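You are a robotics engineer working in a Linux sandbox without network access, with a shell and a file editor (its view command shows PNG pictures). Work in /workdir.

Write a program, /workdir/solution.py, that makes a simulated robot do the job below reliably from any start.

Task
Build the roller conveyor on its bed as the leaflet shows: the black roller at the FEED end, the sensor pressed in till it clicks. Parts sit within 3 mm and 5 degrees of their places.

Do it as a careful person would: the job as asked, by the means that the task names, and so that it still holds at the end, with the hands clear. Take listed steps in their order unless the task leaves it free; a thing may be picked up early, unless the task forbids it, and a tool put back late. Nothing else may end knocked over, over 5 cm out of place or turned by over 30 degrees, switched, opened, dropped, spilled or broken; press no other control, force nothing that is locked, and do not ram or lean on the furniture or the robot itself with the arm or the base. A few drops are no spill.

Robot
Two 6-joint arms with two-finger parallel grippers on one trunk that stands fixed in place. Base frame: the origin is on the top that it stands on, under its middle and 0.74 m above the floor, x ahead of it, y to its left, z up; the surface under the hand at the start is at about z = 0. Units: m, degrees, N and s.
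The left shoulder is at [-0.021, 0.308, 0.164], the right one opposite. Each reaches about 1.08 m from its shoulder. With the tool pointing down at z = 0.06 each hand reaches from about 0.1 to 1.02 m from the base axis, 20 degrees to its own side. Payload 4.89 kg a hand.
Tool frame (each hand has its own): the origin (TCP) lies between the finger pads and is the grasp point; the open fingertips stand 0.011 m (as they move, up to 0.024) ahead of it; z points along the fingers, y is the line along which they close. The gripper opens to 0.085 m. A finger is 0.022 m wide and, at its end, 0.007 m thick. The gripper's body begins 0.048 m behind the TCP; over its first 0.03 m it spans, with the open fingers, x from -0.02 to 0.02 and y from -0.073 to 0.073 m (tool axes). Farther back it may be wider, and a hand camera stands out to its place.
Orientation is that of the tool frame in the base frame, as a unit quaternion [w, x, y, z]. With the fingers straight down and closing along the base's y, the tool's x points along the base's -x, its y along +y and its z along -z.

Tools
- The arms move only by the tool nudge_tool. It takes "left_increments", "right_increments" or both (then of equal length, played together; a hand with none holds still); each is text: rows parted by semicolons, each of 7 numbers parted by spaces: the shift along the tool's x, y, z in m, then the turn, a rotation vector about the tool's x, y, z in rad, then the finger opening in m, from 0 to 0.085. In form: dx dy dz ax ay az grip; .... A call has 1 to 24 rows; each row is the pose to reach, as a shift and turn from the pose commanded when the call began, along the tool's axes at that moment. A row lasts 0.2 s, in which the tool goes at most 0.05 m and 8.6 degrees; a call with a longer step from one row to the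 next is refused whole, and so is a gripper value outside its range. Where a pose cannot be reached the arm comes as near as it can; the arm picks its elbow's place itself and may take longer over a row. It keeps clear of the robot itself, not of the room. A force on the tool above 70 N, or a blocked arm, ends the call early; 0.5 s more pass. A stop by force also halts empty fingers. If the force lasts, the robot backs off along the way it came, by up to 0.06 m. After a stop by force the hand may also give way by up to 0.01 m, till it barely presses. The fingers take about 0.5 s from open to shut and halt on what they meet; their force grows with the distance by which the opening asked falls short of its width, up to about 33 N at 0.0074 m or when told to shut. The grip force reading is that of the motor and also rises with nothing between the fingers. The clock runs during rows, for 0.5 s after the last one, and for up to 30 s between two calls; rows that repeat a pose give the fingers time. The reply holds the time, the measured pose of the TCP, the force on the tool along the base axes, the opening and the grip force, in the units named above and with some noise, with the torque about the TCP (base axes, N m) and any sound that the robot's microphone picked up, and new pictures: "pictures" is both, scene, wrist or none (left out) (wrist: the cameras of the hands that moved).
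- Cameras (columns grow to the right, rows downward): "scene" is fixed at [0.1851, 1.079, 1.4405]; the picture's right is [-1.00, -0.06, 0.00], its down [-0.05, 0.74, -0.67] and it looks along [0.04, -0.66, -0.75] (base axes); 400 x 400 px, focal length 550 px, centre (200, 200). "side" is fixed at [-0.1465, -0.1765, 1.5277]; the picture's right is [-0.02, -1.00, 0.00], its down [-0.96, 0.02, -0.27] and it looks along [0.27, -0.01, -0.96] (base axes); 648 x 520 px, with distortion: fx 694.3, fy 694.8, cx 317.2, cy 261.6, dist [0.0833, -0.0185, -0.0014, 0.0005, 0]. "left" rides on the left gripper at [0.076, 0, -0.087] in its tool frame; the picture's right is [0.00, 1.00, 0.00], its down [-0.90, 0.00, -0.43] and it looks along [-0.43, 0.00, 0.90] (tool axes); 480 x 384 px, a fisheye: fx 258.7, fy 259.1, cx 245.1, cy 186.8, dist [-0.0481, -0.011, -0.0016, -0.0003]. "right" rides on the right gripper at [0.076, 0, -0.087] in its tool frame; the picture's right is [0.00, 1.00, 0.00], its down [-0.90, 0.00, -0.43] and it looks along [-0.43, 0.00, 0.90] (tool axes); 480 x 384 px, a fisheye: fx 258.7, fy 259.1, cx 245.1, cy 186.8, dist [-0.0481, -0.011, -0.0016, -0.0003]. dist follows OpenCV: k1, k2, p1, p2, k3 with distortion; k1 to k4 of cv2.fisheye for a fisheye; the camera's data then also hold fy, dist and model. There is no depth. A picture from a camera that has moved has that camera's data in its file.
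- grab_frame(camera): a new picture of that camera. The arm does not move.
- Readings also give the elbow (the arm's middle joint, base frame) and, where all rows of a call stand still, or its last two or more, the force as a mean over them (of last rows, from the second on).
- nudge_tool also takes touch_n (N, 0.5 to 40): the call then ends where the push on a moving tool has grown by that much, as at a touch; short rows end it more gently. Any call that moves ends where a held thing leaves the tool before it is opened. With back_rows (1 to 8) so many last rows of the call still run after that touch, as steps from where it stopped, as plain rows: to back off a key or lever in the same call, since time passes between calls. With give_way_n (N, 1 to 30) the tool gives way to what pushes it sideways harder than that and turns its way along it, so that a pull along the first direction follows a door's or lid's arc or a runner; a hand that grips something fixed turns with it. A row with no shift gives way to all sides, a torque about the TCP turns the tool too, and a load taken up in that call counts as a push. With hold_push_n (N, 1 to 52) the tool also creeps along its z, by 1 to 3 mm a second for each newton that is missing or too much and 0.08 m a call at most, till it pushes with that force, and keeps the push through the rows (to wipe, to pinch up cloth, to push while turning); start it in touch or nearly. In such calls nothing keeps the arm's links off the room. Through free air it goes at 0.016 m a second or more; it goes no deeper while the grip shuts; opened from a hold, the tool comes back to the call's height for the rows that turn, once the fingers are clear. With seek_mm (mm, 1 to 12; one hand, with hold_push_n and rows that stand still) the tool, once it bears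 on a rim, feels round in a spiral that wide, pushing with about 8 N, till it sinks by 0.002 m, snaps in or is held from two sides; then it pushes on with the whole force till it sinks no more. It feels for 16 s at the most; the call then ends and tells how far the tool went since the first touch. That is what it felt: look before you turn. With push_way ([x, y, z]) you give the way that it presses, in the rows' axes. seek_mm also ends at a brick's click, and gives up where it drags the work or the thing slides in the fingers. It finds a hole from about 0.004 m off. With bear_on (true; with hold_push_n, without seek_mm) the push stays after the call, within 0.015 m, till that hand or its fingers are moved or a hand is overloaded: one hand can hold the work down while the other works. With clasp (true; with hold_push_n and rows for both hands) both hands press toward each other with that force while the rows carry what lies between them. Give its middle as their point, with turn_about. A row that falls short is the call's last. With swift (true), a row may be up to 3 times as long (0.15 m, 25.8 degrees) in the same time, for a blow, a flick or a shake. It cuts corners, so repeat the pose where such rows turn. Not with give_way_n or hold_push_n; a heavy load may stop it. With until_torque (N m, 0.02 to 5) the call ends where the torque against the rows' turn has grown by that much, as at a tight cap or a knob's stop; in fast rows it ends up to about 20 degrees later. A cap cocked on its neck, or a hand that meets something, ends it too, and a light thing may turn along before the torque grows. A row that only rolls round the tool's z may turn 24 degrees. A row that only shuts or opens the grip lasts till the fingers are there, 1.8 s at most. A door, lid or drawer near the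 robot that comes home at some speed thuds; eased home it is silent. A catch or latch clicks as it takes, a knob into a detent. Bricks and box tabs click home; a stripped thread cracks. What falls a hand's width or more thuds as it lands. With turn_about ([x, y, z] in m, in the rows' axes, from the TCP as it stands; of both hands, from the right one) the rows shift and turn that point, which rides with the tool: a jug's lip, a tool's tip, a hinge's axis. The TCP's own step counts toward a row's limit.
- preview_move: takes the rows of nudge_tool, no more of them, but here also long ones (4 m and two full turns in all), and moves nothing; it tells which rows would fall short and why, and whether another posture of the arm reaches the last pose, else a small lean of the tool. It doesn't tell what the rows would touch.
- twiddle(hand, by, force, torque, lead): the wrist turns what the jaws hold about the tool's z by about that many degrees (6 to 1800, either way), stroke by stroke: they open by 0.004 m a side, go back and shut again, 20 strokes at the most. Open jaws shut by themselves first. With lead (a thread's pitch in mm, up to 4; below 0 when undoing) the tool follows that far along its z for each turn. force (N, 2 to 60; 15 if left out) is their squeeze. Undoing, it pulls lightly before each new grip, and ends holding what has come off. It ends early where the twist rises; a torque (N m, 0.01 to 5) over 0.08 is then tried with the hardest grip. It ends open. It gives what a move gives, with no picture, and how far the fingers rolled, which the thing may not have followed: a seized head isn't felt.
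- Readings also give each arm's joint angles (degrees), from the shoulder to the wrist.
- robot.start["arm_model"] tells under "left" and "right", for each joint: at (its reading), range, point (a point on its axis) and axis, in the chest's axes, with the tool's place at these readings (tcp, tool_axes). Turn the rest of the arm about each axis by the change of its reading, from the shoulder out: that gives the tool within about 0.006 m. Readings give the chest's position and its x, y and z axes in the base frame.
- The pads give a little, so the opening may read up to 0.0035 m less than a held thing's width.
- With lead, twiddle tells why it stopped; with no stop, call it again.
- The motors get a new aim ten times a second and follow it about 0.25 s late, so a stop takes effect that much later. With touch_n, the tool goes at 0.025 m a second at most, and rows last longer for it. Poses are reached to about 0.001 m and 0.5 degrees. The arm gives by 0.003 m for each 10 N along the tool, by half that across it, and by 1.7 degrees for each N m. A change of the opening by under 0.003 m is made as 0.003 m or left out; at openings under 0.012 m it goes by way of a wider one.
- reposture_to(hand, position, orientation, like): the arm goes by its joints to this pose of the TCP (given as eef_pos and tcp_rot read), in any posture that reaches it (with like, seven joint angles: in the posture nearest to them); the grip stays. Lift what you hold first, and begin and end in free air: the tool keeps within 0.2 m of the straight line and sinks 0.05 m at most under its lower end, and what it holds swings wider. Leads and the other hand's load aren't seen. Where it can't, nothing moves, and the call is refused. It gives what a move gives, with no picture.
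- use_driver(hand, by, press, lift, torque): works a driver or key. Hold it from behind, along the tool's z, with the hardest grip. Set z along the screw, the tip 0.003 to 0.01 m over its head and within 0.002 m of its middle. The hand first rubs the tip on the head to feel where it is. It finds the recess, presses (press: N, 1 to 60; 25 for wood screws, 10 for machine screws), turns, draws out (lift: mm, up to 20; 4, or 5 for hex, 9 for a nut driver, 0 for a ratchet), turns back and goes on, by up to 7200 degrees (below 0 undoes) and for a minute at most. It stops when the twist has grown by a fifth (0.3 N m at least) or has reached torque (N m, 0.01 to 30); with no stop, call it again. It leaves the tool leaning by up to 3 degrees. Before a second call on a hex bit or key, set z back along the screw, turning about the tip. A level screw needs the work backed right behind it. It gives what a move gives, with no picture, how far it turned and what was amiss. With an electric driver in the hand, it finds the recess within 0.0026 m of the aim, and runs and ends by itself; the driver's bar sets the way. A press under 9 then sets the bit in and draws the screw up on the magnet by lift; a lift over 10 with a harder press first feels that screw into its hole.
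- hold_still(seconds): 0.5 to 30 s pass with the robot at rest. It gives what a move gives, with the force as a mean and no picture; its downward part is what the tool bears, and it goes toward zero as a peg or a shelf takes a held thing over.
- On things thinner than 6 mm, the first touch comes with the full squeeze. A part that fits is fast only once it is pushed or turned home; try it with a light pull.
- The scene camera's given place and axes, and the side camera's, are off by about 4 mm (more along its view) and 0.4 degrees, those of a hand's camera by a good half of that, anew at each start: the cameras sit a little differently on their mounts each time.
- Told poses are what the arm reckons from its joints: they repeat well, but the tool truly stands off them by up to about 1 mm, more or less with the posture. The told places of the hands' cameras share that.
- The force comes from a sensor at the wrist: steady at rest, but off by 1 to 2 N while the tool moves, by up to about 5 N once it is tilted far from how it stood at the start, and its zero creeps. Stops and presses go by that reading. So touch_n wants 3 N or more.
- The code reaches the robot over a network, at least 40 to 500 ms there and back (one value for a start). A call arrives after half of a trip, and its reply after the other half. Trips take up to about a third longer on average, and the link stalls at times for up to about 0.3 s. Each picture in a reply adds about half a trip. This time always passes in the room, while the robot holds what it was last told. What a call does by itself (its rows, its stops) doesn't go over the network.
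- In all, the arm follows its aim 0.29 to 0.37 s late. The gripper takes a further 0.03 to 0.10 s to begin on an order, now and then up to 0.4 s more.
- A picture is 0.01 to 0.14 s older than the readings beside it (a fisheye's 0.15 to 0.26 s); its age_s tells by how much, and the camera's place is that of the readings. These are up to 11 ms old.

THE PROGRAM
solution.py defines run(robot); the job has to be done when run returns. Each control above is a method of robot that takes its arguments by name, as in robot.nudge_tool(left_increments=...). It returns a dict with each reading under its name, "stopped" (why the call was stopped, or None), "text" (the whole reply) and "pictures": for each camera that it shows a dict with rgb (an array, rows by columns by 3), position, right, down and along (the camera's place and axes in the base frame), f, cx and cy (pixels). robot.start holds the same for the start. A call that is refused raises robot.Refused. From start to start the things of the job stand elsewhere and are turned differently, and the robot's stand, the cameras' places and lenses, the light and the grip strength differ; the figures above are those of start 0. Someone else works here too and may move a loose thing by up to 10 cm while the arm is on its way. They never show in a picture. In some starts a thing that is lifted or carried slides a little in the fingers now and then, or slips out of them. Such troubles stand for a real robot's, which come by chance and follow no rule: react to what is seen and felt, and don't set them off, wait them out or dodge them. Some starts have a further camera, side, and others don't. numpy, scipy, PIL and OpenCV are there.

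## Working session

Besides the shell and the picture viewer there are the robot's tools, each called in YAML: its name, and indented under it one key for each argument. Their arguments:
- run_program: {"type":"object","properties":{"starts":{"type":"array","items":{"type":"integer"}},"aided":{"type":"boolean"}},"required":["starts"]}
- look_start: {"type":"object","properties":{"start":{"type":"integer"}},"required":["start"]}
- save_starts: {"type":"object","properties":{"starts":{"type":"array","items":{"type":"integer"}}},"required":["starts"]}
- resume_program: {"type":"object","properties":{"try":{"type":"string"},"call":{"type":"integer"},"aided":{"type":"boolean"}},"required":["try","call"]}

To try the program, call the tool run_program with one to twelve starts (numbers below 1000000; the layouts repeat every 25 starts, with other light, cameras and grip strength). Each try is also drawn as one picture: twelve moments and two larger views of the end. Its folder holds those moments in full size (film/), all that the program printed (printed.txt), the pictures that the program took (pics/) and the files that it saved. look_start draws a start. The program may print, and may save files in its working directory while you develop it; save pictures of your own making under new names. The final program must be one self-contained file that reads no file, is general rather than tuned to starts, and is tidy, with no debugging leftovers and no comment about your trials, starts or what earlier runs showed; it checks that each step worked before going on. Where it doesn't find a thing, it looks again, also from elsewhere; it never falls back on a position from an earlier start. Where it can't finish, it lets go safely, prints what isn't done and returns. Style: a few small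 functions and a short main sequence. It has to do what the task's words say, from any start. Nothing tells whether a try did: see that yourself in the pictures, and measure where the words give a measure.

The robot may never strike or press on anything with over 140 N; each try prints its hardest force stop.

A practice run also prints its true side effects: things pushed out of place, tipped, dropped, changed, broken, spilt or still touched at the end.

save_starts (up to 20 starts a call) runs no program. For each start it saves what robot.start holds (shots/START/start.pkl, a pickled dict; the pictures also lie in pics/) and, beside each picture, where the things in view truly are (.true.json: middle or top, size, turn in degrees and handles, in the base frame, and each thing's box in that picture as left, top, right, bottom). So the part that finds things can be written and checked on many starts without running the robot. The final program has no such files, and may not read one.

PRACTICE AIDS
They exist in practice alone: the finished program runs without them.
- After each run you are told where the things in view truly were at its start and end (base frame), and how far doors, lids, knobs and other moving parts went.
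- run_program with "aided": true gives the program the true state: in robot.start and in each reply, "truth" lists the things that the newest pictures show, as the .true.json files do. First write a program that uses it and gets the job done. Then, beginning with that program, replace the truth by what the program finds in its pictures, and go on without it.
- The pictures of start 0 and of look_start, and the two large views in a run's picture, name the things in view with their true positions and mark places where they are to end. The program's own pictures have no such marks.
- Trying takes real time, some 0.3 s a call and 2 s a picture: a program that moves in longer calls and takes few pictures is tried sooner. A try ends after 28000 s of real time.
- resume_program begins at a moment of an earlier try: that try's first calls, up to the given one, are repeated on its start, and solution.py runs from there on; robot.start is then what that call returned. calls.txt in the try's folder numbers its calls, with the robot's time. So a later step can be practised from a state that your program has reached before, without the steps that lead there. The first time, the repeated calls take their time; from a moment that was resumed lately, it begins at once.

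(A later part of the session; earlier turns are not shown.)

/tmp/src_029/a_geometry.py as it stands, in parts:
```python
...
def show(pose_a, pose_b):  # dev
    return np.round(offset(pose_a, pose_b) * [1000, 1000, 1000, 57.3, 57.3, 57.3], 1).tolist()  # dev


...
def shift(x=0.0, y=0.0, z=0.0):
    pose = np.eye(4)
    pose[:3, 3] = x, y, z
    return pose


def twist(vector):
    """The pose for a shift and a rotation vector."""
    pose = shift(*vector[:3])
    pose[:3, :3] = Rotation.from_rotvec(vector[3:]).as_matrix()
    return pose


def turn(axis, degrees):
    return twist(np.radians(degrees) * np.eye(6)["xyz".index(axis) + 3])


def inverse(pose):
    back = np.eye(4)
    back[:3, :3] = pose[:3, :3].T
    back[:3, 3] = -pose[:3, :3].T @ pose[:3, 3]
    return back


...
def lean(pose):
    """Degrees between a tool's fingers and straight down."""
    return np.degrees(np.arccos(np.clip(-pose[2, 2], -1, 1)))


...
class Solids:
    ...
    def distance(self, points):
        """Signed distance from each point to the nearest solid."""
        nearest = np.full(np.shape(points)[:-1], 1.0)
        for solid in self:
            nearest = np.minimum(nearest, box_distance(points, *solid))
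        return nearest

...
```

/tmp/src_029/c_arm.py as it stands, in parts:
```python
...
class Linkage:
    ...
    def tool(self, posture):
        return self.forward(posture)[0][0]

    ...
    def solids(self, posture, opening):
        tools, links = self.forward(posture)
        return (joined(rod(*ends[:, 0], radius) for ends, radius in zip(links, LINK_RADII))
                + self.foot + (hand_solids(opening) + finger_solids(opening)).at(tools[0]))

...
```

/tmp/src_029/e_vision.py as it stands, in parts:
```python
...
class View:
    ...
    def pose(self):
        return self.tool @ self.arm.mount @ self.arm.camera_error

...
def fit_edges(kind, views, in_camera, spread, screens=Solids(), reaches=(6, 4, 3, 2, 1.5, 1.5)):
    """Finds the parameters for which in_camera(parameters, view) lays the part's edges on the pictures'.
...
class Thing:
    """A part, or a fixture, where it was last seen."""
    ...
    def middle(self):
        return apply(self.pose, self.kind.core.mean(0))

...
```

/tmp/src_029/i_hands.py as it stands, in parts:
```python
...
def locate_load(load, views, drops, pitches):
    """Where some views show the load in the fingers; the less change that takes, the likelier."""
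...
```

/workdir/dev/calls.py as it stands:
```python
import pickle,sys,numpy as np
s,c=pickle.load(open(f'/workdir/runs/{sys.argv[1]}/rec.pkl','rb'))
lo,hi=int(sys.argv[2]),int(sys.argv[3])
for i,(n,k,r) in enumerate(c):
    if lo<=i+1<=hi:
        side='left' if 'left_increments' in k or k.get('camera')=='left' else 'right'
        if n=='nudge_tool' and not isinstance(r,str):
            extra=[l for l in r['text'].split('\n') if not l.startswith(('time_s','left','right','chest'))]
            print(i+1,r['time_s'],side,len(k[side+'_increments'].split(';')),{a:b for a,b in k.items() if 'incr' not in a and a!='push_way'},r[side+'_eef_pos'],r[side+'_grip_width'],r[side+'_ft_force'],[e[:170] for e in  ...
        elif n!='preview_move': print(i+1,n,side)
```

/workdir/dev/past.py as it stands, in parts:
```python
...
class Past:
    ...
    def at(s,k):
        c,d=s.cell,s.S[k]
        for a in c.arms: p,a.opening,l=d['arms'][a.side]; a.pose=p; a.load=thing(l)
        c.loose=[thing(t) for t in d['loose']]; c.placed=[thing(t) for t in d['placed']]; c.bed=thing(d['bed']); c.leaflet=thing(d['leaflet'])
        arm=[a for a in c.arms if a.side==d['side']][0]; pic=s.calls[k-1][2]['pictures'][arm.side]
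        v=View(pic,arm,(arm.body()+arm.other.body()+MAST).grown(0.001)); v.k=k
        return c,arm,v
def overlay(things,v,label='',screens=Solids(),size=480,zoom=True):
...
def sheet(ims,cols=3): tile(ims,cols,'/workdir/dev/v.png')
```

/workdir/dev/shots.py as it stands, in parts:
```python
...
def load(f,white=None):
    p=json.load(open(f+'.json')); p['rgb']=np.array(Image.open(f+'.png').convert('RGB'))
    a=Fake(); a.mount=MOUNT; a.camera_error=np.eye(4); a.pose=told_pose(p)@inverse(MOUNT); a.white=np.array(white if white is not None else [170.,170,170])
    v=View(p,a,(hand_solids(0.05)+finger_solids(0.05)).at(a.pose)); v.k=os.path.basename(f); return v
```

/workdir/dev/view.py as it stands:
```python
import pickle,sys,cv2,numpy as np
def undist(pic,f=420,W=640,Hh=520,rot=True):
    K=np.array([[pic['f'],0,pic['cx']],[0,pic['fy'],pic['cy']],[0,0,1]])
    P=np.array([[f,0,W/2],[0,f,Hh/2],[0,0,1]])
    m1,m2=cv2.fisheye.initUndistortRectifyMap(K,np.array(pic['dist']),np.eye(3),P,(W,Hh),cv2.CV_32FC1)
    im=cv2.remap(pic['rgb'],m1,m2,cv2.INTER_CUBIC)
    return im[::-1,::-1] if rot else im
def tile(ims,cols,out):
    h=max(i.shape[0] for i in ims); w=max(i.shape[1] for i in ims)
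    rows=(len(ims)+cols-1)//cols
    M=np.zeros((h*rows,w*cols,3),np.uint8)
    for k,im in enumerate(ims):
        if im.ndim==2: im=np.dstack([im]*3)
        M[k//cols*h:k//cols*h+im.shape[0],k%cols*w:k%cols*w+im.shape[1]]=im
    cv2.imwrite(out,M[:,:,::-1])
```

run_program:
  starts: [312,314,315,322,323,308]

```text
start 312: the program ran to its end; ended at 804 s after 434 calls; force stops 0; side effects: none; picture: runs/029_start312/film.png
truly, at the start (base frame, m): side frame middle [0.314, -0.307, 0.039], turned -92.0 degrees; guide rail middle [0.125, -0.236, 0.008], turned 177.0 degrees; side frame middle [0.368, -0.309, 0.039], turned -92.0 degrees; guide rail middle [0.149, 0.027, 0.008], turned 77.0 degrees; drive roller middle [0.205, 0.356, 0.018], turned -93.0 degrees; roller middle [0.203, 0.316, 0.018], turned -93.0 degrees; roller middle [0.201, 0.276, 0.018], turned -93.0 degrees; roller middle [0.317, 0.604, 0.012], turned 113.0 degrees; roller middle [0.21, 0.435, 0.018], turned -93.0 degrees; roller middle [0.207, 0.396, 0.018], turned -93.0 degrees; sensor arch middle [0.388, 0.414, 0.058], turned -145.0 degrees; end stop middle [0.464, 0.199, 0.044], turned -26.0 degrees; counting sensor middle [0.489, 0.295, 0.012], turned 128.0 degrees; leaflet middle [0.63, 0.06, 0.133], turned -88.0 degrees; conveyor bed middle [0.31, 0.05, 0.012], turned -90.0 degrees; slotted block middle [0.464, 0.199, 0.009], turned -26.0 degrees
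truly, at the end (base frame, m): side frame middle [0.27, 0.05, 0.043], turned 90.0 degrees; guide rail middle [0.27, 0.051, 0.07], turned 90.0 degrees; side frame middle [0.35, 0.05, 0.043], turned 90.0 degrees; guide rail middle [0.351, 0.051, 0.07], turned 90.0 degrees; drive roller middle [0.31, 0.15, 0.051], turned 90.0 degrees; roller middle [0.311, -0.009, 0.051], turned -90.0 degrees; roller middle [0.311, 0.111, 0.051], turned -90.0 degrees; roller middle [0.31, -0.05, 0.051], turned 90.0 degrees; roller middle [0.31, 0.071, 0.051], turned 90.0 degrees; roller middle [0.311, 0.031, 0.051], turned -90.0 degrees; sensor arch middle [0.31, 0.01, 0.07], turned -90.0 degrees; end stop middle [0.31, -0.096, 0.048], turned -90.0 degrees; counting sensor middle [0.31, 0.01, 0.135], turned -90.0 degrees; arch stand middle [0.381, 0.35, 0.009], turned 7.0 degrees; frame rack middle [0.341, -0.308, 0.009], turned -92.0 degrees
MB 377 cpu 84 setbacks 0 [] The conveyor is built and the sensor has clicked.

start 314: the program ran to its end; ended at 832 s after 436 calls; force stops 0; side effects: none; picture: runs/029_start314/film.png
truly, at the start (base frame, m): side frame middle [0.369, -0.268, 0.039], turned -97.0 degrees; guide rail middle [0.194, -0.25, 0.008], turned 102.0 degrees; side frame middle [0.423, -0.275, 0.039], turned -97.0 degrees; guide rail middle [0.261, -0.288, 0.008], turned -95.0 degrees; drive roller middle [0.232, 0.345, 0.018], turned -76.0 degrees; roller middle [0.241, 0.306, 0.018], turned -76.0 degrees; roller middle [0.251, 0.267, 0.018], turned -76.0 degrees; roller middle [0.147, 0.531, 0.012], turned -114.0 degrees; roller middle [0.212, 0.422, 0.018], turned -76.0 degrees; roller middle [0.222, 0.383, 0.018], turned -76.0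 degrees; sensor arch middle [0.405, 0.518, 0.058], turned 129.0 degrees; end stop middle [0.366, 0.276, 0.044], turned -17.0 degrees; counting sensor middle [0.439, 0.246, 0.012], turned -70.0 degrees; leaflet middle [0.615, 0.17, 0.133], turned -92.0 degrees; slotted block middle [0.366, 0.276, 0.009], turned -17.0 degrees; arch stand middle [0.412, 0.439, 0.009], turned 15.0 degrees
truly, at the end (base frame, m): side frame middle [0.35, 0.051, 0.043], turned -90.0 degrees; guide rail middle [0.35, 0.051, 0.07], turned 90.0 degrees; side frame middle [0.27, 0.051, 0.043], turned -90.0 degrees; guide rail middle [0.27, 0.051, 0.07], turned -90.0 degrees; drive roller middle [0.311, 0.15, 0.051], turned 90.0 degrees; roller middle [0.311, 0.071, 0.051], turned -90.0 degrees; roller middle [0.31, 0.111, 0.051], turned -90.0 degrees; roller middle [0.312, -0.049, 0.051], turned 90.0 degrees; roller middle [0.311, 0.03, 0.051], turned 90.0 degrees; roller middle [0.311, -0.009, 0.051], turned -90.0 degrees; sensor arch middle [0.31, 0.01, 0.07], turned 90.0 degrees; end stop middle [0.31, -0.096, 0.048], turned -90.0 degrees; counting sensor middle [0.31, 0.01, 0.135], turned 90.0 degrees; arch stand middle [0.412, 0.439, 0.009], turned 15.0 degrees; leaflet middle [0.615, 0.17, 0.133], turned -92.0 degrees; frame rack middle [0.396, -0.271, 0.009], turned -97.0 degrees
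MB 381 cpu 77 setbacks 0 [] The conveyor is built and the sensor has clicked.

start 315: the program ran to its end; ended at 776 s after 460 calls; force stops 0; side effects: none; picture: runs/029_start315/film.png
truly, at the start (base frame, m): side frame middle [0.377, -0.576, 0.039], turned -82.0 degrees; guide rail middle [0.122, -0.606, 0.008], turned -55.0 degrees; side frame middle [0.43, -0.569, 0.039], turned -82.0 degrees; guide rail middle [0.271, -0.556, 0.008], turned -78.0 degrees; drive roller middle [0.184, 0.049, 0.018], turned -84.0 degrees; roller middle [0.189, 0.009, 0.018], turned -84.0 degrees; roller middle [0.193, -0.031, 0.018], turned -84.0 degrees; roller middle [0.157, 0.256, 0.012], turned -64.0 degrees; roller middle [0.176, 0.128, 0.018], turned -84.0 degrees; roller middle [0.18, 0.088, 0.018], turned -84.0 degrees; sensor arch middle [0.557, -0.009, 0.058], turned 96.0 degrees; end stop middle [0.455, -0.187, 0.044], turned 22.0 degrees; counting sensor middle [0.395, -0.022, 0.012], turned 21.0 degrees; frame rack middle [0.404, -0.572, 0.009], turned -82.0 degrees; leaflet middle [0.613, -0.3, 0.133], turned -92.0 degrees; slotted block middle [0.455, -0.187, 0.009], turned 22.0 degrees
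truly, at the end (base frame, m): side frame middle [0.27, -0.249, 0.043], turned 90.0 degrees; guide rail middle [0.351, -0.251, 0.07], turned 90.0 degrees; side frame middle [0.35, -0.25, 0.043], turned 90.0 degrees; guide rail middle [0.27, -0.249, 0.07], turned 90.0 degrees; drive roller middle [0.309, -0.15, 0.051], turned 90.0 degrees; roller middle [0.311, -0.35, 0.051], turned 89.0 degrees; roller middle [0.311, -0.269, 0.051], turned 89.0 degrees; roller middle [0.311, -0.309, 0.051], turned -91.0 degrees; roller middle [0.311, -0.189, 0.051], turned -91.0 degrees; roller middle [0.31, -0.229, 0.051], turned -91.0 degrees; sensor arch middle [0.31, -0.29, 0.07], turned 90.0 degrees; end stop middle [0.31, -0.396, 0.048], turned 90.0 degrees; counting sensor middle [0.31, -0.29, 0.135], turned 90.0 degrees; leaflet middle [0.613, -0.3, 0.133], turned -92.0 degrees
MB 380 cpu 46 setbacks 0 [] The conveyor is built and the sensor has clicked.

start 322: the program ran to its end; ended at 1095 s after 577 calls; force stops 0; side effects: none; picture: runs/029_start322/film.png
truly, at the start (base frame, m): side frame middle [0.402, -0.296, 0.039], turned -102.0 degrees; guide rail middle [0.135, -0.2, 0.008], turned -90.0 degrees; side frame middle [0.455, -0.307, 0.039], turned -102.0 degrees; guide rail middle [0.229, -0.251, 0.008], turned -65.0 degrees; drive roller middle [0.242, 0.345, 0.018], turned -86.0 degrees; roller middle [0.245, 0.305, 0.018], turned -86.0 degrees; roller middle [0.248, 0.265, 0.018], turned -86.0 degrees; roller middle [0.235, 0.592, 0.012], turned -87.0 degrees; roller middle [0.237, 0.425, 0.018], turned -86.0 degrees; roller middle [0.24, 0.385, 0.018], turned -86.0 degrees; sensor arch middle [0.551, 0.373, 0.058],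 turned -159.0 degrees; end stop middle [0.463, 0.101, 0.044], turned -17.0 degrees; counting sensor middle [0.427, 0.226, 0.012], turned 26.0 degrees; leaflet middle [0.624, 0.02, 0.133], turned -92.0 degrees; frame rack middle [0.428, -0.301, 0.009], turned -102.0 degrees; slotted block middle [0.463, 0.101, 0.009], turned -17.0 degrees
truly, at the end (base frame, m): side frame middle [0.35, 0.05, 0.043], turned -90.0 degrees; guide rail middle [0.351, 0.051, 0.07], turned -90.0 degrees; side frame middle [0.27, 0.05, 0.043], turned -90.0 degrees; guide rail middle [0.27, 0.051, 0.07], turned -90.0 degrees; drive roller middle [0.311, 0.151, 0.051], turned 90.0 degrees; roller middle [0.311, -0.01, 0.051], turned -90.0 degrees; roller middle [0.31, 0.11, 0.051], turned -90.0 degrees; roller middle [0.31, -0.05, 0.051], turned -90.0 degrees; roller middle [0.311, 0.07, 0.051], turned 90.0 degrees; roller middle [0.31, 0.03, 0.051], turned 90.0 degrees; sensor arch middle [0.31, 0.01, 0.07], turned -90.0 degrees; end stop middle [0.31, -0.096, 0.048], turned -90.0 degrees; counting sensor middle [0.31, 0.01, 0.135], turned 0.0 degrees; arch stand middle [0.41, 0.415, 0.009], turned 0.0 degrees; frame rack middle [0.428, -0.301, 0.009], turned -102.0 degrees
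MB 402 cpu 156 setbacks 2 [] The conveyor is built and the sensor has clicked.

start 323: the program ran to its end; ended at 857 s after 437 calls; force stops 0; side effects: none; picture: runs/029_start323/film.png
truly, at the start (base frame, m): side frame middle [0.424, -0.497, 0.039], turned -94.0 degrees; guide rail middle [0.221, -0.542, 0.008], turned 180.0 degrees; side frame middle [0.478, -0.501, 0.039], turned -94.0 degrees; guide rail middle [0.079, -0.172, 0.008], turned 126.0 degrees; drive roller middle [0.243, 0.157, 0.018], turned -99.0 degrees; roller middle [0.236, 0.117, 0.018], turned -99.0 degrees; roller middle [0.23, 0.078, 0.018], turned -99.0 degrees; roller middle [0.262, 0.275, 0.018], turned -99.0 degrees; roller middle [0.256, 0.236, 0.018], turned -99.0 degrees; roller middle [0.249, 0.196, 0.018], turned -99.0 degrees; sensor arch middle [0.387, 0.314, 0.058], turned -23.0 degrees; end stop middle [0.446, -0.053, 0.044], turned 4.0 degrees; counting sensor middle [0.46, 0.035, 0.012], turned 118.0 degrees; slotted block middle [0.446, -0.053, 0.009], turned 4.0 degrees; leaflet middle [0.629, -0.189, 0.133], turned -89.0 degrees; frame rack middle [0.451, -0.499, 0.009], turned -94.0 degrees
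truly, at the end (base frame, m): side frame middle [0.27, -0.15, 0.043], turned 90.0 degrees; guide rail middle [0.351, -0.149, 0.07], turned -90.0 degrees; side frame middle [0.35, -0.149, 0.043], turned 90.0 degrees; guide rail middle [0.27, -0.15, 0.07], turned 90.0 degrees; drive roller middle [0.31, -0.05, 0.051], turned -90.0 degrees; roller middle [0.311, -0.249, 0.051], turned -90.0 degrees; roller middle [0.311, -0.209, 0.051], turned -90.0 degrees; roller middle [0.311, -0.089, 0.051], turned -89.0 degrees; roller middle [0.31, -0.169, 0.051], turned -90.0 degrees; roller middle [0.31, -0.129, 0.051], turned -90.0 degrees; sensor arch middle [0.31, -0.19, 0.07], turned -90.0 degrees; end stop middle [0.31, -0.296, 0.048], turned -90.0 degrees; counting sensor middle [0.31, -0.19, 0.135], turned 91.0 degrees; frame rack middle [0.451, -0.499, 0.009], turned -94.0 degrees; leaflet middle [0.629, -0.189, 0.133], turned -89.0 degrees
MB 380 cpu 48 setbacks 0 [] The conveyor is built and the sensor has clicked.

start 308: the program ran to its end; ended at 956 s after 500 calls; force stops 0; side effects: none; picture: runs/029_start308/film.png
truly, at the start (base frame, m): side frame middle [0.383, -0.233, 0.039], turned -78.0 degrees; guide rail middle [0.183, -0.293, 0.008], turned 112.0 degrees; side frame middle [0.436, -0.221, 0.039], turned -78.0 degrees; guide rail middle [0.283, -0.262, 0.008], turned -87.0 degrees; drive roller middle [0.2, 0.395, 0.018], turned -82.0 degrees; roller middle [0.206, 0.356, 0.018], turned -82.0 degrees; roller middle [0.212, 0.316, 0.018], turned -82.0 degrees; roller middle [0.182, 0.514, 0.018], turned -82.0 degrees; roller middle [0.188, 0.474, 0.018], turned -82.0 degrees; roller middle [0.194, 0.435, 0.018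], turned -82.0 degrees; sensor arch middle [0.305, 0.656, 0.058], turned -114.0 degrees; end stop middle [0.471, 0.194, 0.044], turned 14.0 degrees; counting sensor middle [0.496, 0.312, 0.012], turned 104.0 degrees; frame rack middle [0.41, -0.227, 0.009], turned -78.0 degrees; leaflet middle [0.629, 0.1, 0.133], turned -90.0 degrees
truly, at the end (base frame, m): side frame middle [0.27, 0.1, 0.043], turned 90.0 degrees; guide rail middle [0.35, 0.101, 0.07], turned 90.0 degrees; side frame middle [0.35, 0.1, 0.043], turned 90.0 degrees; guide rail middle [0.27, 0.1, 0.07], turned -90.0 degrees; drive roller middle [0.309, 0.2, 0.051], turned -90.0 degrees; roller middle [0.31, 0.0, 0.051], turned -90.0 degrees; roller middle [0.311, 0.16, 0.051], turned -90.0 degrees; roller middle [0.311, 0.04, 0.051], turned -89.0 degrees; roller middle [0.309, 0.08, 0.051], turned -90.0 degrees; roller middle [0.311, 0.121, 0.051], turned 90.0 degrees; sensor arch middle [0.31, 0.06, 0.07], turned 90.0 degrees; end stop middle [0.31, -0.046, 0.048], turned 90.0 degrees; counting sensor middle [0.31, 0.06, 0.135], turned -90.0 degrees; arch stand middle [0.41, 0.465, 0.009], turned 0.0 degrees
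MB 384 cpu 130 setbacks 2 [] The conveyor is built and the sensor has clicked.
```

```bash
cd /workdir; sort -n /tmp/mem.txt | tail -1; cat dev/ch.py; for s in 322 308; do echo == $s; grep -n -B12 -A8 Setback runs/029_start$s/log.txt | cut -c1-200; done
```

```text
2300 1684
"""ch.py RUN [lo hi]: digest of a chaos run"""
import sys,re
L=open(f'/workdir/runs/{sys.argv[1]}/log.txt').read().split('\n'); k=0
lo,hi=(int(sys.argv[2]),int(sys.argv[3])) if len(sys.argv)>2 else (None,None)
for l in L:
    m=re.findall(r'#(\d+)',l)
    if m: k=int(m[-1])
    t=re.sub(r'#\d+','',l).strip(); t=re.sub(r'\s+',' ',t)
    if lo is not None:
        if lo<=k<=hi and t and 'route: none' not in t and 'goal blocked' not in t: print(k,t[:170])
    elif re.search('CHAOS|TRUTH|STEP|Setback|Stopped|leant|struck|handover|stopover|Traceback|Error|Not seen|touched|While',t): print(k,t[:110])
== 322
178-sensor
179-      #391      #394    look sensor [0.426 0.227 0.013] 0.12 2 [([0.427, 0.226, 0.013], 0.74)]
180-    lookalikes [0.5, -0.0, 0.1, 0.1, -0.4, -0.4] 0.74 0.73 True
181-      #398    dot [np.float64(0.007879531383514382)]
182-    dot [np.float64(0.3848434925079346)]
183-  left lean 15 0.046 0.046 0.3 [-0.016  0.     0.006]
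184-      #402    hover [-0.0, -0.3, -0.2, 0.3, 0.0, -0.0] support 0.83
185-    confirm sensor support 0.79 share 0.54
186-    grip 0.024 [0.8, -0.5, 0.4, 0.1, 0.3, -0.0] [ 0.5 -0.1  0.2]
187-      #407    in hand [-0.4, 0.0, -1.0, 0.0, 0.3, -0.0] support 0.65 evidence 26 views 1
188-    STOP left stopped in row 18 (left hand): the held thing left the tool; the commanded pose is now the measured one [0.3977 0.1372 0.2421] 0.0
189-    NOTE heard: thud
190:Setback: the sensor slipped out of the fingers.
191-      #414      #417    look sensor [0.398 0.146 0.025] 0.12 2 [([0.526, 0.143, 0.031], 0.38)]
192-      #420      #423    look sensor [0.398 0.146 0.025] 0.3 2 []
193-      #426      #429    look sensor [0.526 0.143 0.031] 0.12 2 []
194-      #432      #435    look sensor [0.526 0.143 0.031] 0.3 2 []
195-      #438      #441    look sensor [0.346 0.175 0.   ] 0.2 2 [([0.533, 0.163, 0.028], 0.45)]
196-      #444      #447    look sensor [0.533 0.163 0.028] 0.12 2 []
197-      #450      #453    look sensor [0.597 0.253 0.   ] 0.27 2 []
198-      #456      #459    look sensor [0.335 0.021 0.   ] 0.2 2 []
--
221-    preview: right hand would fall short: row 24 (row 24: the arm would meet the other arm; short by 0.017 m and 0.0 degrees; no clear posture reaches the last pose from her
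222-  set aside sensor [ 0.47 -0.07  0.01] 0.0
223-  right lean 15 0.046 0.046 0.3 [-0.016  0.     0.006]
224-    preview: right hand would fall short: row 22 (row 22: the arm would meet the other arm; short by 0.021 m and 0.0 degrees; no clear posture reaches the last pose from her
225-    route: none [0.04 0.04] [0.008      0.03700207] [-68.  36.  95. -12. -28.  65.] [-28.  27.  84.  57.  24.  15.]
226-  set aside sensor [ 0.31 -0.23  0.01] 0.0
227-  left lean 30 0.046 0.046 0.3 [-0.017  0.    -0.008]
228-      #505    hover [-0.0, -0.3, -0.5, -0.3, -0.0, 0.0] support 0.74
229-    confirm sensor support 0.82 share 0.77
230-    grip 0.024 [-0.6, 0.0, -0.3, 0.2, -0.2, -0.1] [0.2 1.7 1.7]
231-      #510    in hand [0.2, -0.0, -0.0, 0.0, -0.0, -0.0] support 0.58 evidence 18 views 1
232-    lowered [ 0.2 -0.7 -0.1] [-0.9  1.  -0.2]
233:Setback: the sensor had to be set aside first.
234-      #523      #526    look sensor [ 0.31  -0.226  0.012] 0.12 2 [([0.311, -0.226, 0.012], 0.76)]
235-    lookalikes [0.1, 0.0, 0.1, 0.2, -0.5, 0.1] 0.76 0.75 True
236-    dot [np.float64(0.016397941112518244)]
237-      #529    dot [np.float64(0.5876231491565704)]
238-    route: none [0.04 0.04] [0.008      0.03700207] [-68.  37.  95. -12. -28.  65.] [-28.  27.  84.  57.  24.  15.]
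239-  left lean 30 0.046 0.046 -0.5 [-0.017  0.     0.012]
240-    route: none [0.04 0.04] [0.04       0.02617142] [ 17. -14.  91.   0.  -0.   0.] [-70.  35.  96. -11. -28.  67.]
241-  left lean 30 0.046 0.046 -0.5 [-0.017  0.     0.012]
== 308
59-silver roller
60-      #174      #177    look silver roller [0.194 0.435 0.018] 0.14 2 [([0.195, 0.435, 0.018], 0.82)]
61-    lookalikes [0.0, -0.0, 0.1, -0.0, -0.2, -0.1] 0.82 0.84 False
62-  left lean 29 0.0285 0.0285 0.3 [ 0.008 -0.     0.013]
63-      #181    hover [0.0, -0.2, 0.5, 0.0, 0.5, 0.5] support 0.83
64-    confirm silver roller support 0.72 share 0.41
65-    grip 0.0239 [0.2, 0.1, -0.9, 0.4, 0.1, -0.1] [ 3.  -0.5 -0.5]
66-      #186    in hand [2.8, -0.1, 5.0, -0.0, 0.0, -0.0] support 0.24 evidence -15 views 1
67-      #190    in hand [4.4, 0.0, 7.9, 0.0, 3.0, 0.0] support 0.33 evidence -3 views 1
68-      #193    in hand [-7.3, 0.1, -14.4, 0.0, 49.9, 0.1] support 0.50 evidence 37 views 2
69-    bed [0.1, -0.4, 0.2, -0.0, 0.0, -0.0] 0.73
70-    route: goal blocked -0.0139 -0.0442
71:Setback: the silver roller does not go into its seat.
72-    lowered [ 0.2 -0.6 -1.2] [ 2.9 -0.5 -0.9]
73-      #205      #208    look silver roller [0.211 0.436 0.042] 0.14 2 [([0.204, 0.436, 0.018], 0.89)]
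74-    lookalikes [0.1, -0.0, 0.1, 0.0, -0.3, -0.2] 0.89 0.89 False
75-  right lean 21 0.031 0.0285 0.3 [ 0.005 -0.005  0.02 ]
76-      #215    hover [-0.1, -0.2, 0.4, 0.0, -0.1, -0.0] support 0.79
77-    confirm silver roller support 0.60 share 0.53
78-    grip 0.0235 [-0.3, -0.2, 0.0, 0.3, 0.2, 0.1] [-1.   0.5 -0.5]
79-      #220    in hand [-1.2, 0.0, -3.6, -0.0, 0.2, -0.0] support 0.78 evidence 84 views 1
--
130-      #315      #318    look guide rail [ 0.182 -0.294  0.008] 0.19 2 [([0.183, -0.293, 0.009], 0.8)]
131-    lookalikes [-0.0, 0.5, -1.3, 1.4, -0.0, 0.0] 0.80 0.76 True
132-  left lean 15 0.034 0.034 -0.5 [0.006 0.    0.03 ]
133-    route: none [0.04       0.02635513] [0.04       0.02992901] [ 17. -14.  91.   0.   0.  -0.] [-70.  32.  96. -15.  -0.   2.]
134-  left lean 15 0.034 0.034 -0.5 [0.006 0.    0.03 ]
135-    route: none [0.04       0.02635513] [0.04       0.02992901] [ 17. -14.  91.   0.   0.  -0.] [-70.  32.  96. -15.  -0.   2.]
136-    route: none [0.02669342 0.04      ] [0.012      0.03710464] [-70.  35.  88.   0.  -0.   2.] [-25.  -7. 129.   0.  -0. -65.]
137-    route: none [0.02669342 0.04      ] [0.012      0.03710464] [-70.  35.  88.   0.  -0.   2.] [-34.   1. 121.   0.  -0. 124.]
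138-    route: none [0.03126935 0.04      ] [0.012      0.03710464] [-70.  30.  96.   0.  -0.   2.] [-19. -12. 132.   0.  -0. -71.]
139-  right lean 45 0.019 0.034 0.3 [0.018 0.    0.026]
140-      #326    hover [0.0, 0.1, 0.0, -0.0, -0.0, 0.0] support 0.56
141-    confirm guide rail support 0.09 share 0.18
142:Setback: the guide rail is no longer where it was seen.
143-      #329      #332    look guide rail [ 0.183 -0.293  0.008] 0.19 2 [([0.171, -0.23, 0.009], 0.43)]
144-      #335      #338    look guide rail [ 0.183 -0.293  0.008] 0.3 2 [([0.168, -0.224, 0.008], 0.58)]
145-      #341      #344    look guide rail [ 0.168 -0.224  0.008] 0.19 2 [([0.166, -0.217, 0.009], 0.82)]
146-    lookalikes [-0.4, 0.2, -1.3, -1.1, 0.2, 0.0] 0.82 0.81 True
147-    route: none [0.04 0.04] [0.012      0.03710464] [-69.  30.  96.   0.   0.  -1.] [-30.  -3. 125.   0.  -0. -60.]
148-  right lean 15 0.034 0.034 0.3 [0.006 0.    0.03 ]
149-      #349    hover [0.1, 0.3, 0.0, 0.0, 0.0, 0.0] support 0.71
150-    confirm guide rail support 0.53 share 0.98
```

```bash
cd /workdir/dev; cat past.py; python calls.py 029_start308 181 204 | cut -c1-220
```

```text
"""Past(run).at(k) -> (cell, arm, view) as they were at the snap of call k"""
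import sys,pickle; sys.path[:0]=['/workdir/dev','/workdir/src']
from j_job import *
from view import tile
KINDS={k.name:k for k in [*KIT,BED,LEAFLET]}
def thing(t): return t and Thing(KINDS[t[0]],t[1].copy(),t[2])
class Past:
    def __init__(s,run):
        s.start,s.calls=pickle.load(open(f'/workdir/runs/{run}/rec.pkl','rb')); s.S=pickle.load(open(f'/workdir/runs/{run}/states.pkl','rb'))
        s.cell=Cell(s); s.keys=[k for k in s.S if k!='cal']
        for a in s.cell.arms: a.camera_error,a.white=s.S['cal'][a.side]
    def at(s,k):
        c,d=s.cell,s.S[k]
        for a in c.arms: p,a.opening,l=d['arms'][a.side]; a.pose=p; a.load=thing(l)
        c.loose=[thing(t) for t in d['loose']]; c.placed=[thing(t) for t in d['placed']]; c.bed=thing(d['bed']); c.leaflet=thing(d['leaflet'])
        arm=[a for a in c.arms if a.side==d['side']][0]; pic=s.calls[k-1][2]['pictures'][arm.side]
        v=View(pic,arm,(arm.body()+arm.other.body()+MAST).grown(0.001)); v.k=k
        return c,arm,v
def overlay(things,v,label='',screens=Solids(),size=480,zoom=True):
    px=[v.pixels(apply(t.pose,visible_edges(t.kind,v,inverse(v.pose)@t.pose,screens)[0])) for t in things]
    allpx=np.concatenate(px) if px and zoom else np.zeros((0,2))
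    if not len(allpx): allpx=np.array([[15,15.],[465,369]])
    lo,hi=allpx.min(0),allpx.max(0); c=(lo+hi)/2; z=size/max((hi-lo).max()+30,90)
    A=np.array([[-z,0,size/2+z*c[0]],[0,-z,size/2+z*c[1]]])
    im=cv2.warpAffine(np.uint8(np.clip(v.image/v.arm.white*170,0,255)),A,(size,size),flags=cv2.INTER_CUBIC)
    for p,col in zip(px,itertools.cycle([(0,255,0),(255,0,255),(255,255,0),(0,255,255)])):
        for u,w in p@A[:,:2].T+A[:,2]: cv2.circle(im,(int(round(u)),int(round(w))),1,col,-1)
    cv2.putText(im,f'{v.k} {label}',(4,16),0,0.5,(255,255,0),1); return im
def sheet(ims,cols=3): tile(ims,cols,'/workdir/dev/v.png')
181 grab_frame left
182 349.6 left 5 {'touch_n': 6} [0.2168, 0.4381, 0.0572] 0.0288 [3.1, 0.0, -0.2] ['head pan, tilt: [13.2, 60.4]']
183 352.3 left 10 {'touch_n': 6} [0.2028, 0.4357, 0.0323] 0.0288 [2.8, 0.0, -0.4] ['head pan, tilt: [13.2, 60.4]']
184 354.1 left 4 {} [0.2028, 0.4357, 0.0323] 0.0239 [3.0, -0.5, -0.5] ['head pan, tilt: [13.2, 60.4]']
185 356.4 left 8 {} [0.2027, 0.4355, 0.0613] 0.0235 [7.2, -3.3, -6.8] ['head pan, tilt: [13.2, 60.4]']
186 grab_frame left
188 361.1 left 17 {} [0.3243, 0.3287, 0.1265] 0.0235 [0.1, 1.5, -0.4] ['head pan, tilt: [13.2, 60.4]']
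189 365.2 left 17 {} [0.3013, 0.1202, 0.1212] 0.0235 [-2.6, 1.6, 1.5] ['head pan, tilt: [13.2, 60.4]']
190 grab_frame left
192 370.3 right 19 {} [0.3391, -0.0033, 0.157] 0.0283 [-1.5, 0.0, -3.5] ['head pan, tilt: [13.2, 60.4]']
193 grab_frame right
195 375.1 right 19 {} [0.4606, -0.4045, 0.4181] 0.0283 [0.3, 0.6, -0.7] ['head pan, tilt: [13.2, 60.4]']
197 380.7 left 17 {} [0.3139, 0.351, 0.1369] 0.0235 [1.3, -0.2, -0.2] ['head pan, tilt: [13.2, 60.4]']
198 384.6 left 16 {} [0.2027, 0.436, 0.1009] 0.0235 [2.9, -0.3, -0.8] ['head pan, tilt: [13.2, 60.4]']
199 388.0 left 13 {'touch_n': 6} [0.2028, 0.4359, 0.0685] 0.0235 [3.0, 0.0, -0.5] ['head pan, tilt: [13.2, 60.4]']
200 391.3 left 19 {'touch_n': 6} [0.203, 0.4351, 0.05] 0.0235 [2.9, -0.5, -0.9] ['head pan, tilt: [13.2, 60.4]', "stopped in row 13 (left hand): the force on the tool changed by as much as was asked; the commanded pose n
201 393.0 left 4 {} [0.2031, 0.4352, 0.05] 0.0357 [2.8, -0.3, -0.7] ['head pan, tilt: [13.2, 60.4]']
202 395.4 left 8 {} [0.2251, 0.4386, 0.0895] 0.0357 [2.6, -0.8, -0.3] ['head pan, tilt: [13.2, 60.4]']
204 397.9 left 8 {} [0.2417, 0.4369, 0.1813] 0.0357 [1.9, -0.2, -0.4] ['head pan, tilt: [13.2, 60.4]']
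```

```bash
cd /workdir/dev; cat > t60.py <<'EOF'
from past import *
P=Past('029_start308'); ims=[]
for k in 181,186,190,193,205,220:
    c,a,v=P.at(k)
    L=[h for h in c.arms if h.load]
    th=[Thing(L[0].load.kind,L[0].pose@L[0].load.pose)] if L else [c.loose[0]]
    ims.append(overlay(th,v,size=400))
sheet(ims)
EOF
python t60.py
```

```text
(no output)
```

View /workdir/dev/v.png

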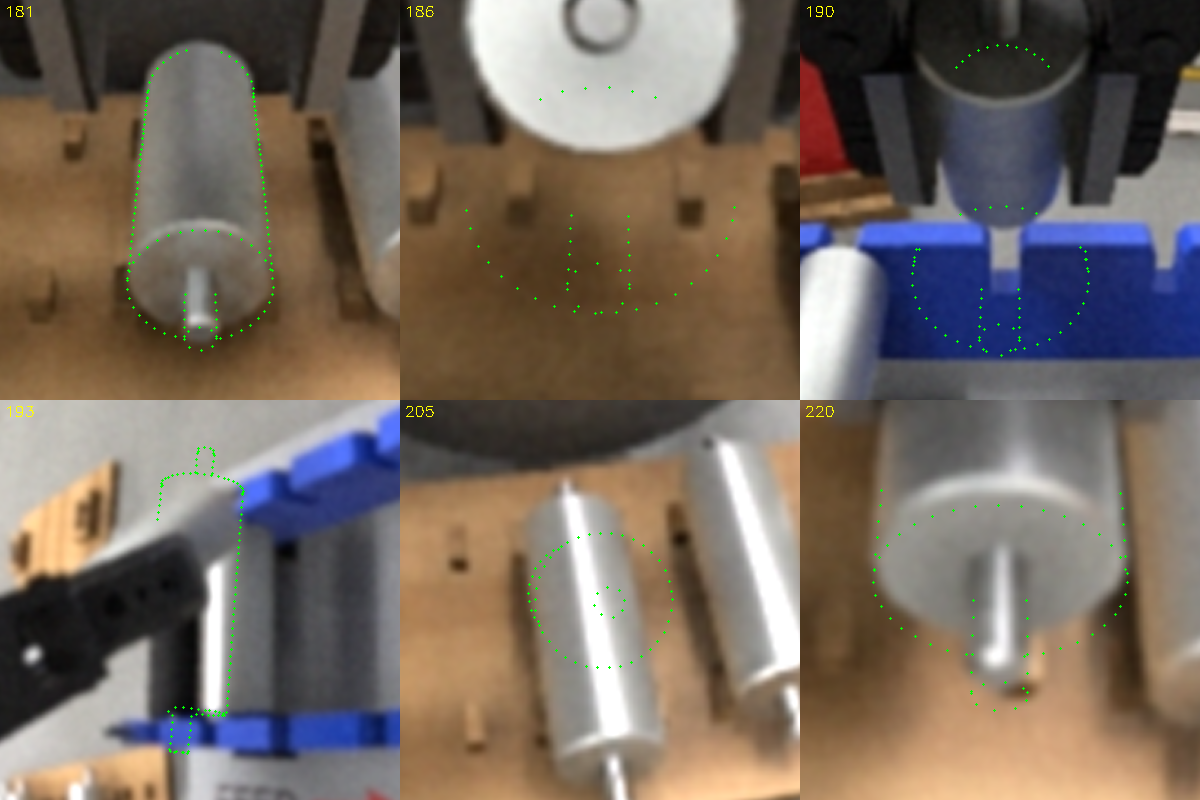

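```bash
cd /workdir/dev; cat > t61.py <<'EOF'
from past import *
import glob,os
rows=[]
for d in sorted(glob.glob('/workdir/runs/02[3-9]_start*')):
    if not os.path.exists(d+'/states.pkl'): continue
    try: P=Past(os.path.basename(d))
    except Exception as e: print(d,e); continue
    for i,k in enumerate(P.keys[1:],1):
        s=P.S[k]; p=P.S[P.keys[i-1]]
        if p['caller']=='grip' and s['caller']=='measure_load':
            side=s['side']; l=s['arms'][side][2]
            f=lambda j:np.array(P.calls[j-1][2][side+'_ft_force'])
            try: df=f(k-1)-f(P.keys[i-1]+1)
            except Exception: continue
            rows.append((d[14:],k,l[0],df.round(1),round(lean(s['arms'][side][0]))))
print(len(rows),sum('roller' in r[2] for r in rows))
for r in rows:
    if np.linalg.norm(r[3])>3: print(r)
EOF
python t61.py
```

```text
266 121
('025_start16', 524, 'silver roller', array([ 2.8,  1.3, -3.1]), 20)
('028_start204', 234, 'silver roller', array([ 0.8, -4.8, -6.5]), 33)
('028_start205', 298, 'guide rail', array([-0.1, -0.9, -5.1]), 14)
('028_start211', 299, 'guide rail', array([ 0.1, -0.2, -5.5]), 14)
('028_start211', 388, 'guide rail', array([ 0.3,  2.1, -4.7]), 14)
('029_start308', 186, 'silver roller', array([ 4.1, -3.3, -6.6]), 29)
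('029_start315', 304, 'guide rail', array([-0.2,  1.4, -3.9]), 14)
```

```bash
cd /workdir/dev; python ch.py 028_start204 222 260 | head -30; python ch.py 028_start211 290 312 | head -20; python calls.py 028_start204 228 240 | cut -c1-100;  python calls.py 028_start211 294 305 | cut -c1-100
```

```text
223 look silver roller [0.19 0.402 0.019] 0.14 2 [([0.191, 0.403, 0.018], 0.9)]
223 lookalikes [0.0, 0.0, 0.1, 0.0, 0.2, -0.1] 0.90 0.91 False
223 left lean 34 0.0285 0.0285 0.3 [ 0.006 -0.012 0.02 ]
228 hover [-0.2, -0.3, -0.6, -0.0, -1.0, 0.5] support 0.76
228 confirm silver roller support 0.50 share 0.32
228 touched [0.7, -0.2, 0.4, 0.1, -0.0, -0.2] [1. 0.2 1.1] 0.0
228 grip 0.0236 [0.6, -0.2, 0.2, 0.1, -0.0, -0.2] [1. 0.4 1. ]
234 in hand [-0.8, -0.2, -3.0, -0.0, -3.0, -0.1] support 0.14 evidence -46 views 1
238 in hand [7.3, 0.2, 37.6, -0.0, -0.3, 0.0] support 0.17 evidence -50 views 1
241 in hand [-0.5, 0.1, -0.8, -0.0, -0.9, 0.0] support 0.26 evidence -51 views 2
241 bed [-0.4, -0.3, 0.1, -0.0, 0.0, 0.1] 0.79
241 lowered [ -0.1 0.4 -11.9] [ 0.2 0.4 -0.2]
251 in hand [-0.2, 0.0, -0.5, -0.0, -0.2, -0.0] support 0.05 evidence -73 views 1
254 in hand [0.1, -0.0, 0.5, 0.0, -0.6, 0.0] support 0.20 evidence -86 views 2
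254 bed [-0.0, -0.2, -0.0, -0.0, 0.0, -0.1] 0.84
254 lowered [ -0.5 -0.1 -11.7] [ 0.4 1. -0.7]
294 hover [0.1, 0.1, 0.0, -0.0, -0.0, 0.0] support 0.78
294 confirm guide rail support 0.77 share 0.98
294 grip 0.0121 [0.1, -0.5, 0.8, -0.0, 0.0, 0.1] [ 0.5 0.4 -0.1]
299 in hand [-0.1, 0.2, 0.3, 0.0, -0.2, -0.1] support 0.73 evidence 276 views 1
302 in hand [-2.6, 0.1, 8.9, -0.1, -3.3, 0.2] support 0.32 evidence 101 views 1
306 in hand [1.0, -0.2, -13.1, -0.0, -17.4, 0.4] support 0.48 evidence 352 views 2
306 bed [0.7, -1.0, 0.0, -0.0, -0.0, -0.1] 0.73
306 lowered [ 0.3 0.3 12.6] [-0.2 -0.2 -0.3]
306 pressed [ 0.5 0.6 12.5] [-1.3 0. 10.7]
306 STOP right stopped in row 8 (right hand): it sank and bears again, or is held from two sides; the commanded pose is now the measured one [0.3523 0.0513 0.0943] 0.0121
306 sought [ 1.6 -2.4 6. ] [-0.3 0.2 0.4] 2.9324
228 grab_frame left
229 541.6 left 5 {'touch_n': 6} [0.2075, 0.378, 0.0633] 0.0287 [1.2, 0.6, 0.6] []
230 544.4 left 11 {'touch_n': 6} [0.1985, 0.3921, 0.0378] 0.0284 [1.0, 0.2, 1.1] ["stopped in row 10
231 546.3 left 5 {} [0.1985, 0.392, 0.0378] 0.0284 [1.1, 0.2, 0.6] []
232 548.2 left 4 {} [0.1985, 0.392, 0.038] 0.0236 [1.0, 0.4, 1.0] []
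233 550.7 left 8 {} [0.1979, 0.3908, 0.0676] 0.024 [2.0, -4.2, -5.9] []
234 grab_frame left
236 555.7 left 16 {} [0.319, 0.2164, 0.1371] 0.024 [0.3, 1.6, -0.7] []
237 559.6 left 15 {} [0.3026, -0.0194, 0.1186] 0.024 [0.0, 1.1, -0.5] []
238 grab_frame left
240 564.7 right 17 {} [0.4178, -0.0845, 0.1267] 0.0464 [-1.4, 0.9, -0.8] []
294 grab_frame right
295 576.0 right 5 {'touch_n': 6} [0.1268, -0.2172, 0.0585] 0.0344 [0.2, 0.1, 0.0] []
296 579.0 right 11 {'touch_n': 6} [0.1228, -0.2243, 0.0291] 0.0344 [0.3, 0.5, 0.0] []
297 580.7 right 4 {} [0.1228, -0.2243, 0.0291] 0.0121 [0.5, 0.4, -0.1] []
298 582.9 right 8 {} [0.1224, -0.2246, 0.0578] 0.0121 [0.3, -0.1, -5.5] []
299 grab_frame right
301 588.0 right 20 {} [0.3524, 0.0592, 0.1368] 0.0121 [-0.5, 1.7, -0.2] []
302 grab_frame right
304 593.5 left 15 {} [0.0145, 0.2658, 0.3998] 0.0284 [-0.1, -0.9, 0.1] []
305 597.0 left 14 {} [0.2234, 0.0546, 0.256] 0.0284 [-2.1, -0.3, -0.1] []
```

```bash
cd /workdir/dev; python ch.py 028_start204 254 300 | head -20; cat > t62.py <<'EOF'
from past import *
import time
ims=[]
for run,k0,ks in ('029_start308',181,(186,190,193)),('028_start204',228,(234,238,241)):
    P=Past(run); V={k:P.at(k)[2] for k in ks}
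    c,a,v=P.at(ks[0]); load=a.load
    for vs in [V[ks[0]]],[V[ks[1]]],[V[ks[1]],V[ks[2]]]:
        t=time.time()
        r=locate_load(load,vs,range(-16,37,4),(*PIVOTS,-60,60,-70,70,-80,80)); print(time.time()-t)
        ims.append(overlay([Thing(r.kind,vs[0].tool@r.pose)],vs[-1],size=400,zoom=len(vs)>1))
sheet(ims)
EOF
python t62.py
```

```text
254 in hand [0.1, -0.0, 0.5, 0.0, -0.6, 0.0] support 0.20 evidence -86 views 2
254 bed [-0.0, -0.2, -0.0, -0.0, 0.0, -0.1] 0.84
254 lowered [ -0.5 -0.1 -11.7] [ 0.4 1. -0.7]
264 in hand [0.0, -0.1, 0.0, 0.0, 0.0, 0.0] support 0.06 evidence -67 views 1
267 in hand [-0.1, -0.0, -0.1, 0.0, 0.2, 0.1] support 0.17 evidence -101 views 2
267 bed [0.1, 0.0, 0.0, -0.0, 0.0, 0.0] 0.83
267 Setback: the silver roller does not go into its seat.
267 lowered [ 3.8 -0.2 44.8] [ 5. -0.6 -0.6]
267 pressed [ 3.8 0.9 40.7] [3.2 3.6 6.1]
282 look silver roller [0.188 0.421 0.061] 0.14 2 [([0.211, 0.404, 0.017], 0.83)]
288 look silver roller [0.211 0.404 0.017] 0.14 2 [([0.211, 0.404, 0.018], 0.84)]
288 lookalikes [-0.0, 0.0, 0.1, -0.0, -0.5, 0.2] 0.84 0.84 False
288 right lean 16 0.046 0.0285 0.3 [0.004 0. 0.015]
295 hover [-0.0, 0.1, 0.3, -0.0, -0.8, 0.6] support 0.76
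295 confirm silver roller support 0.67 share 0.30
295 grip 0.0236 [-0.8, -0.7, -4.1, 0.1, 0.5, 0.1] [0.3 0.1 7.9]
300 in hand [-1.0, 0.2, -3.0, 0.0, -0.0, 0.1] support 0.57 evidence 69 views 1
    in hand [15.1, 0.0, 27.3, 0.0, 80.0, 0.0] support 0.37 evidence 6 views 1
0.6509749889373779
    in hand [-1.6, -0.1, -2.9, -0.0, 50.0, -0.1] support 0.66 evidence 59 views 1
0.7221508026123047
    in hand [-1.8, -0.1, -2.8, -0.0, 49.8, -0.0] support 0.56 evidence 62 views 2
1.2973694801330566
    in hand [3.4, -0.5, 12.3, 0.0, 49.9, -0.3] support 0.60 evidence 26 views 1
0.6624996662139893
    in hand [-3.2, -0.1, -15.7, 0.0, 13.1, 0.1] support 0.21 evidence 23 views 1
0.7133538722991943
    in hand [-4.3, -0.0, -17.0, 0.0, 78.8, -0.0] support 0.61 evidence 40 views 2
1.3166046142578125
```

View /workdir/dev/v.png

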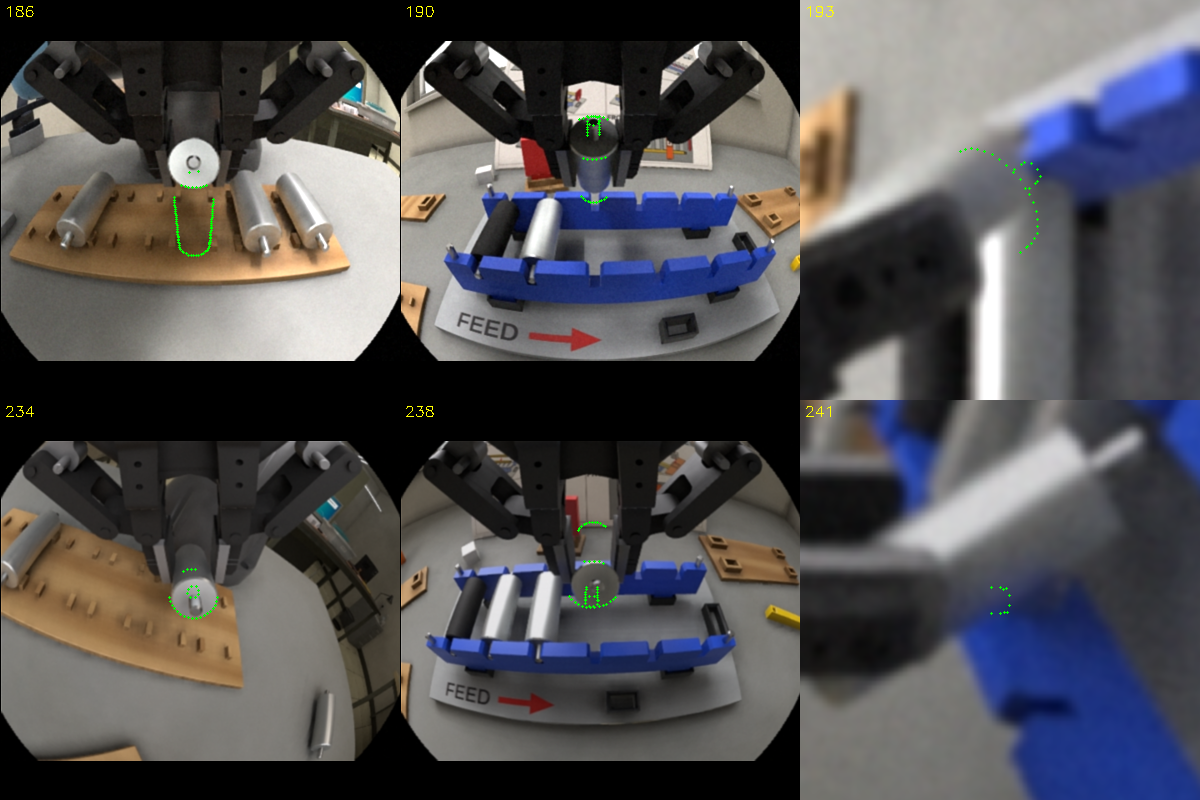

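```bash
cd /workdir/dev; export OMP_NUM_THREADS=1; cat > t63.py <<'EOF'
from past import *
import time
ims=[]
def free(load,vs):
    R=[]
    for pitch in range(-80,81,8):
        for dx in range(-16,17,4):
            for dz in range(-12,21,4):
                l=Thing(load.kind,shift(dx*MM,0,dz*MM)@load.pose)
                ax=shift(*load.middle)
                l=Thing(load.kind,shift(dx*MM,0,dz*MM)@ax@turn('y',pitch)@inverse(ax)@load.pose)
                ax=shift(*l.middle); rest=inverse(ax)@l.pose
                st,su,ev=fit_edges(load.kind,vs,lambda s,v:inverse(v.pose)@vs[0].tool@ax@twist(s)@rest,(0.002,0.0004,0.002,0.005,0.05,0.008),reaches=(6,4,2,1.5))
                t=Thing(load.kind,ax@twist(st)@rest,su,vs,ev)
                if t.solids.distance(BETWEEN_PADS).min()<-0.009: R.append(t)
    return sorted(R,key=lambda t:-(t.evidence+50)*(t.support+1))
for run,k0,ks in ('029_start308',181,(186,190,193)),('028_start204',228,(234,238,241)):
    P=Past(run); V={k:P.at(k)[2] for k in ks}
    c,a,v=P.at(ks[0]); load=a.load; print('load',load.middle.round(4),load.pose[:3,0].round(2))
    for vs in [V[ks[0]]],[V[ks[1]]],[V[ks[1]],V[ks[2]]]:
        t=time.time()
        R=free(load,vs); r=R[0]; print(round(time.time()-t),[(((r.middle-load.middle)*1000).round(1).tolist(),show(load.pose,r.pose)[3:],round(r.support,2),round(r.evidence)) for r in R[:2]])
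        ims.append(overlay([Thing(r.kind,vs[0].tool@r.pose)],vs[-1],size=400))
sheet(ims)
EOF
python t63.py
```

```text
load [-0.0002  0.      0.0161] [ 0.87  0.   -0.5 ]
5 [([-3.2, -0.0, 16.4], [0.0, -40.0, 0.0], np.float64(0.65), 27), ([-6.3, -0.0, 20.9], [0.0, -39.1, 0.0], np.float64(0.71), 24)]
6 [([-8.1, -0.1, 3.1], [-0.0, -47.0, 0.1], np.float64(0.8), 68), ([-8.5, -0.2, 0.3], [0.0, -41.0, 0.1], np.float64(0.8), 66)]
11 [([-3.7, -0.1, -2.2], [-0.0, -44.5, 0.0], np.float64(0.71), 82), ([-3.5, -0.1, -1.2], [-0.0, -46.1, 0.1], np.float64(0.62), 71)]
load [-0.0006  0.      0.024 ] [ 0.97  0.   -0.26]
6 [([-1.9, -0.5, 3.8], [0.1, -14.4, -7.9], np.float64(0.77), 68), ([3.3, -0.5, 8.0], [0.0, -27.9, -15.8], np.float64(0.75), 54)]
7 [([5.4, 0.1, -8.0], [0.0, -57.8, -33.4], np.float64(0.47), 40), ([0.3, 0.1, -12.4], [0.0, -70.9, -40.9], np.float64(0.54), 31)]
12 [([2.7, -0.0, 5.3], [0.0, -34.5, -19.9], np.float64(0.6), 52), ([-16.4, -0.0, -11.2], [0.0, -21.2, -12.2], np.float64(0.53), 47)]
```

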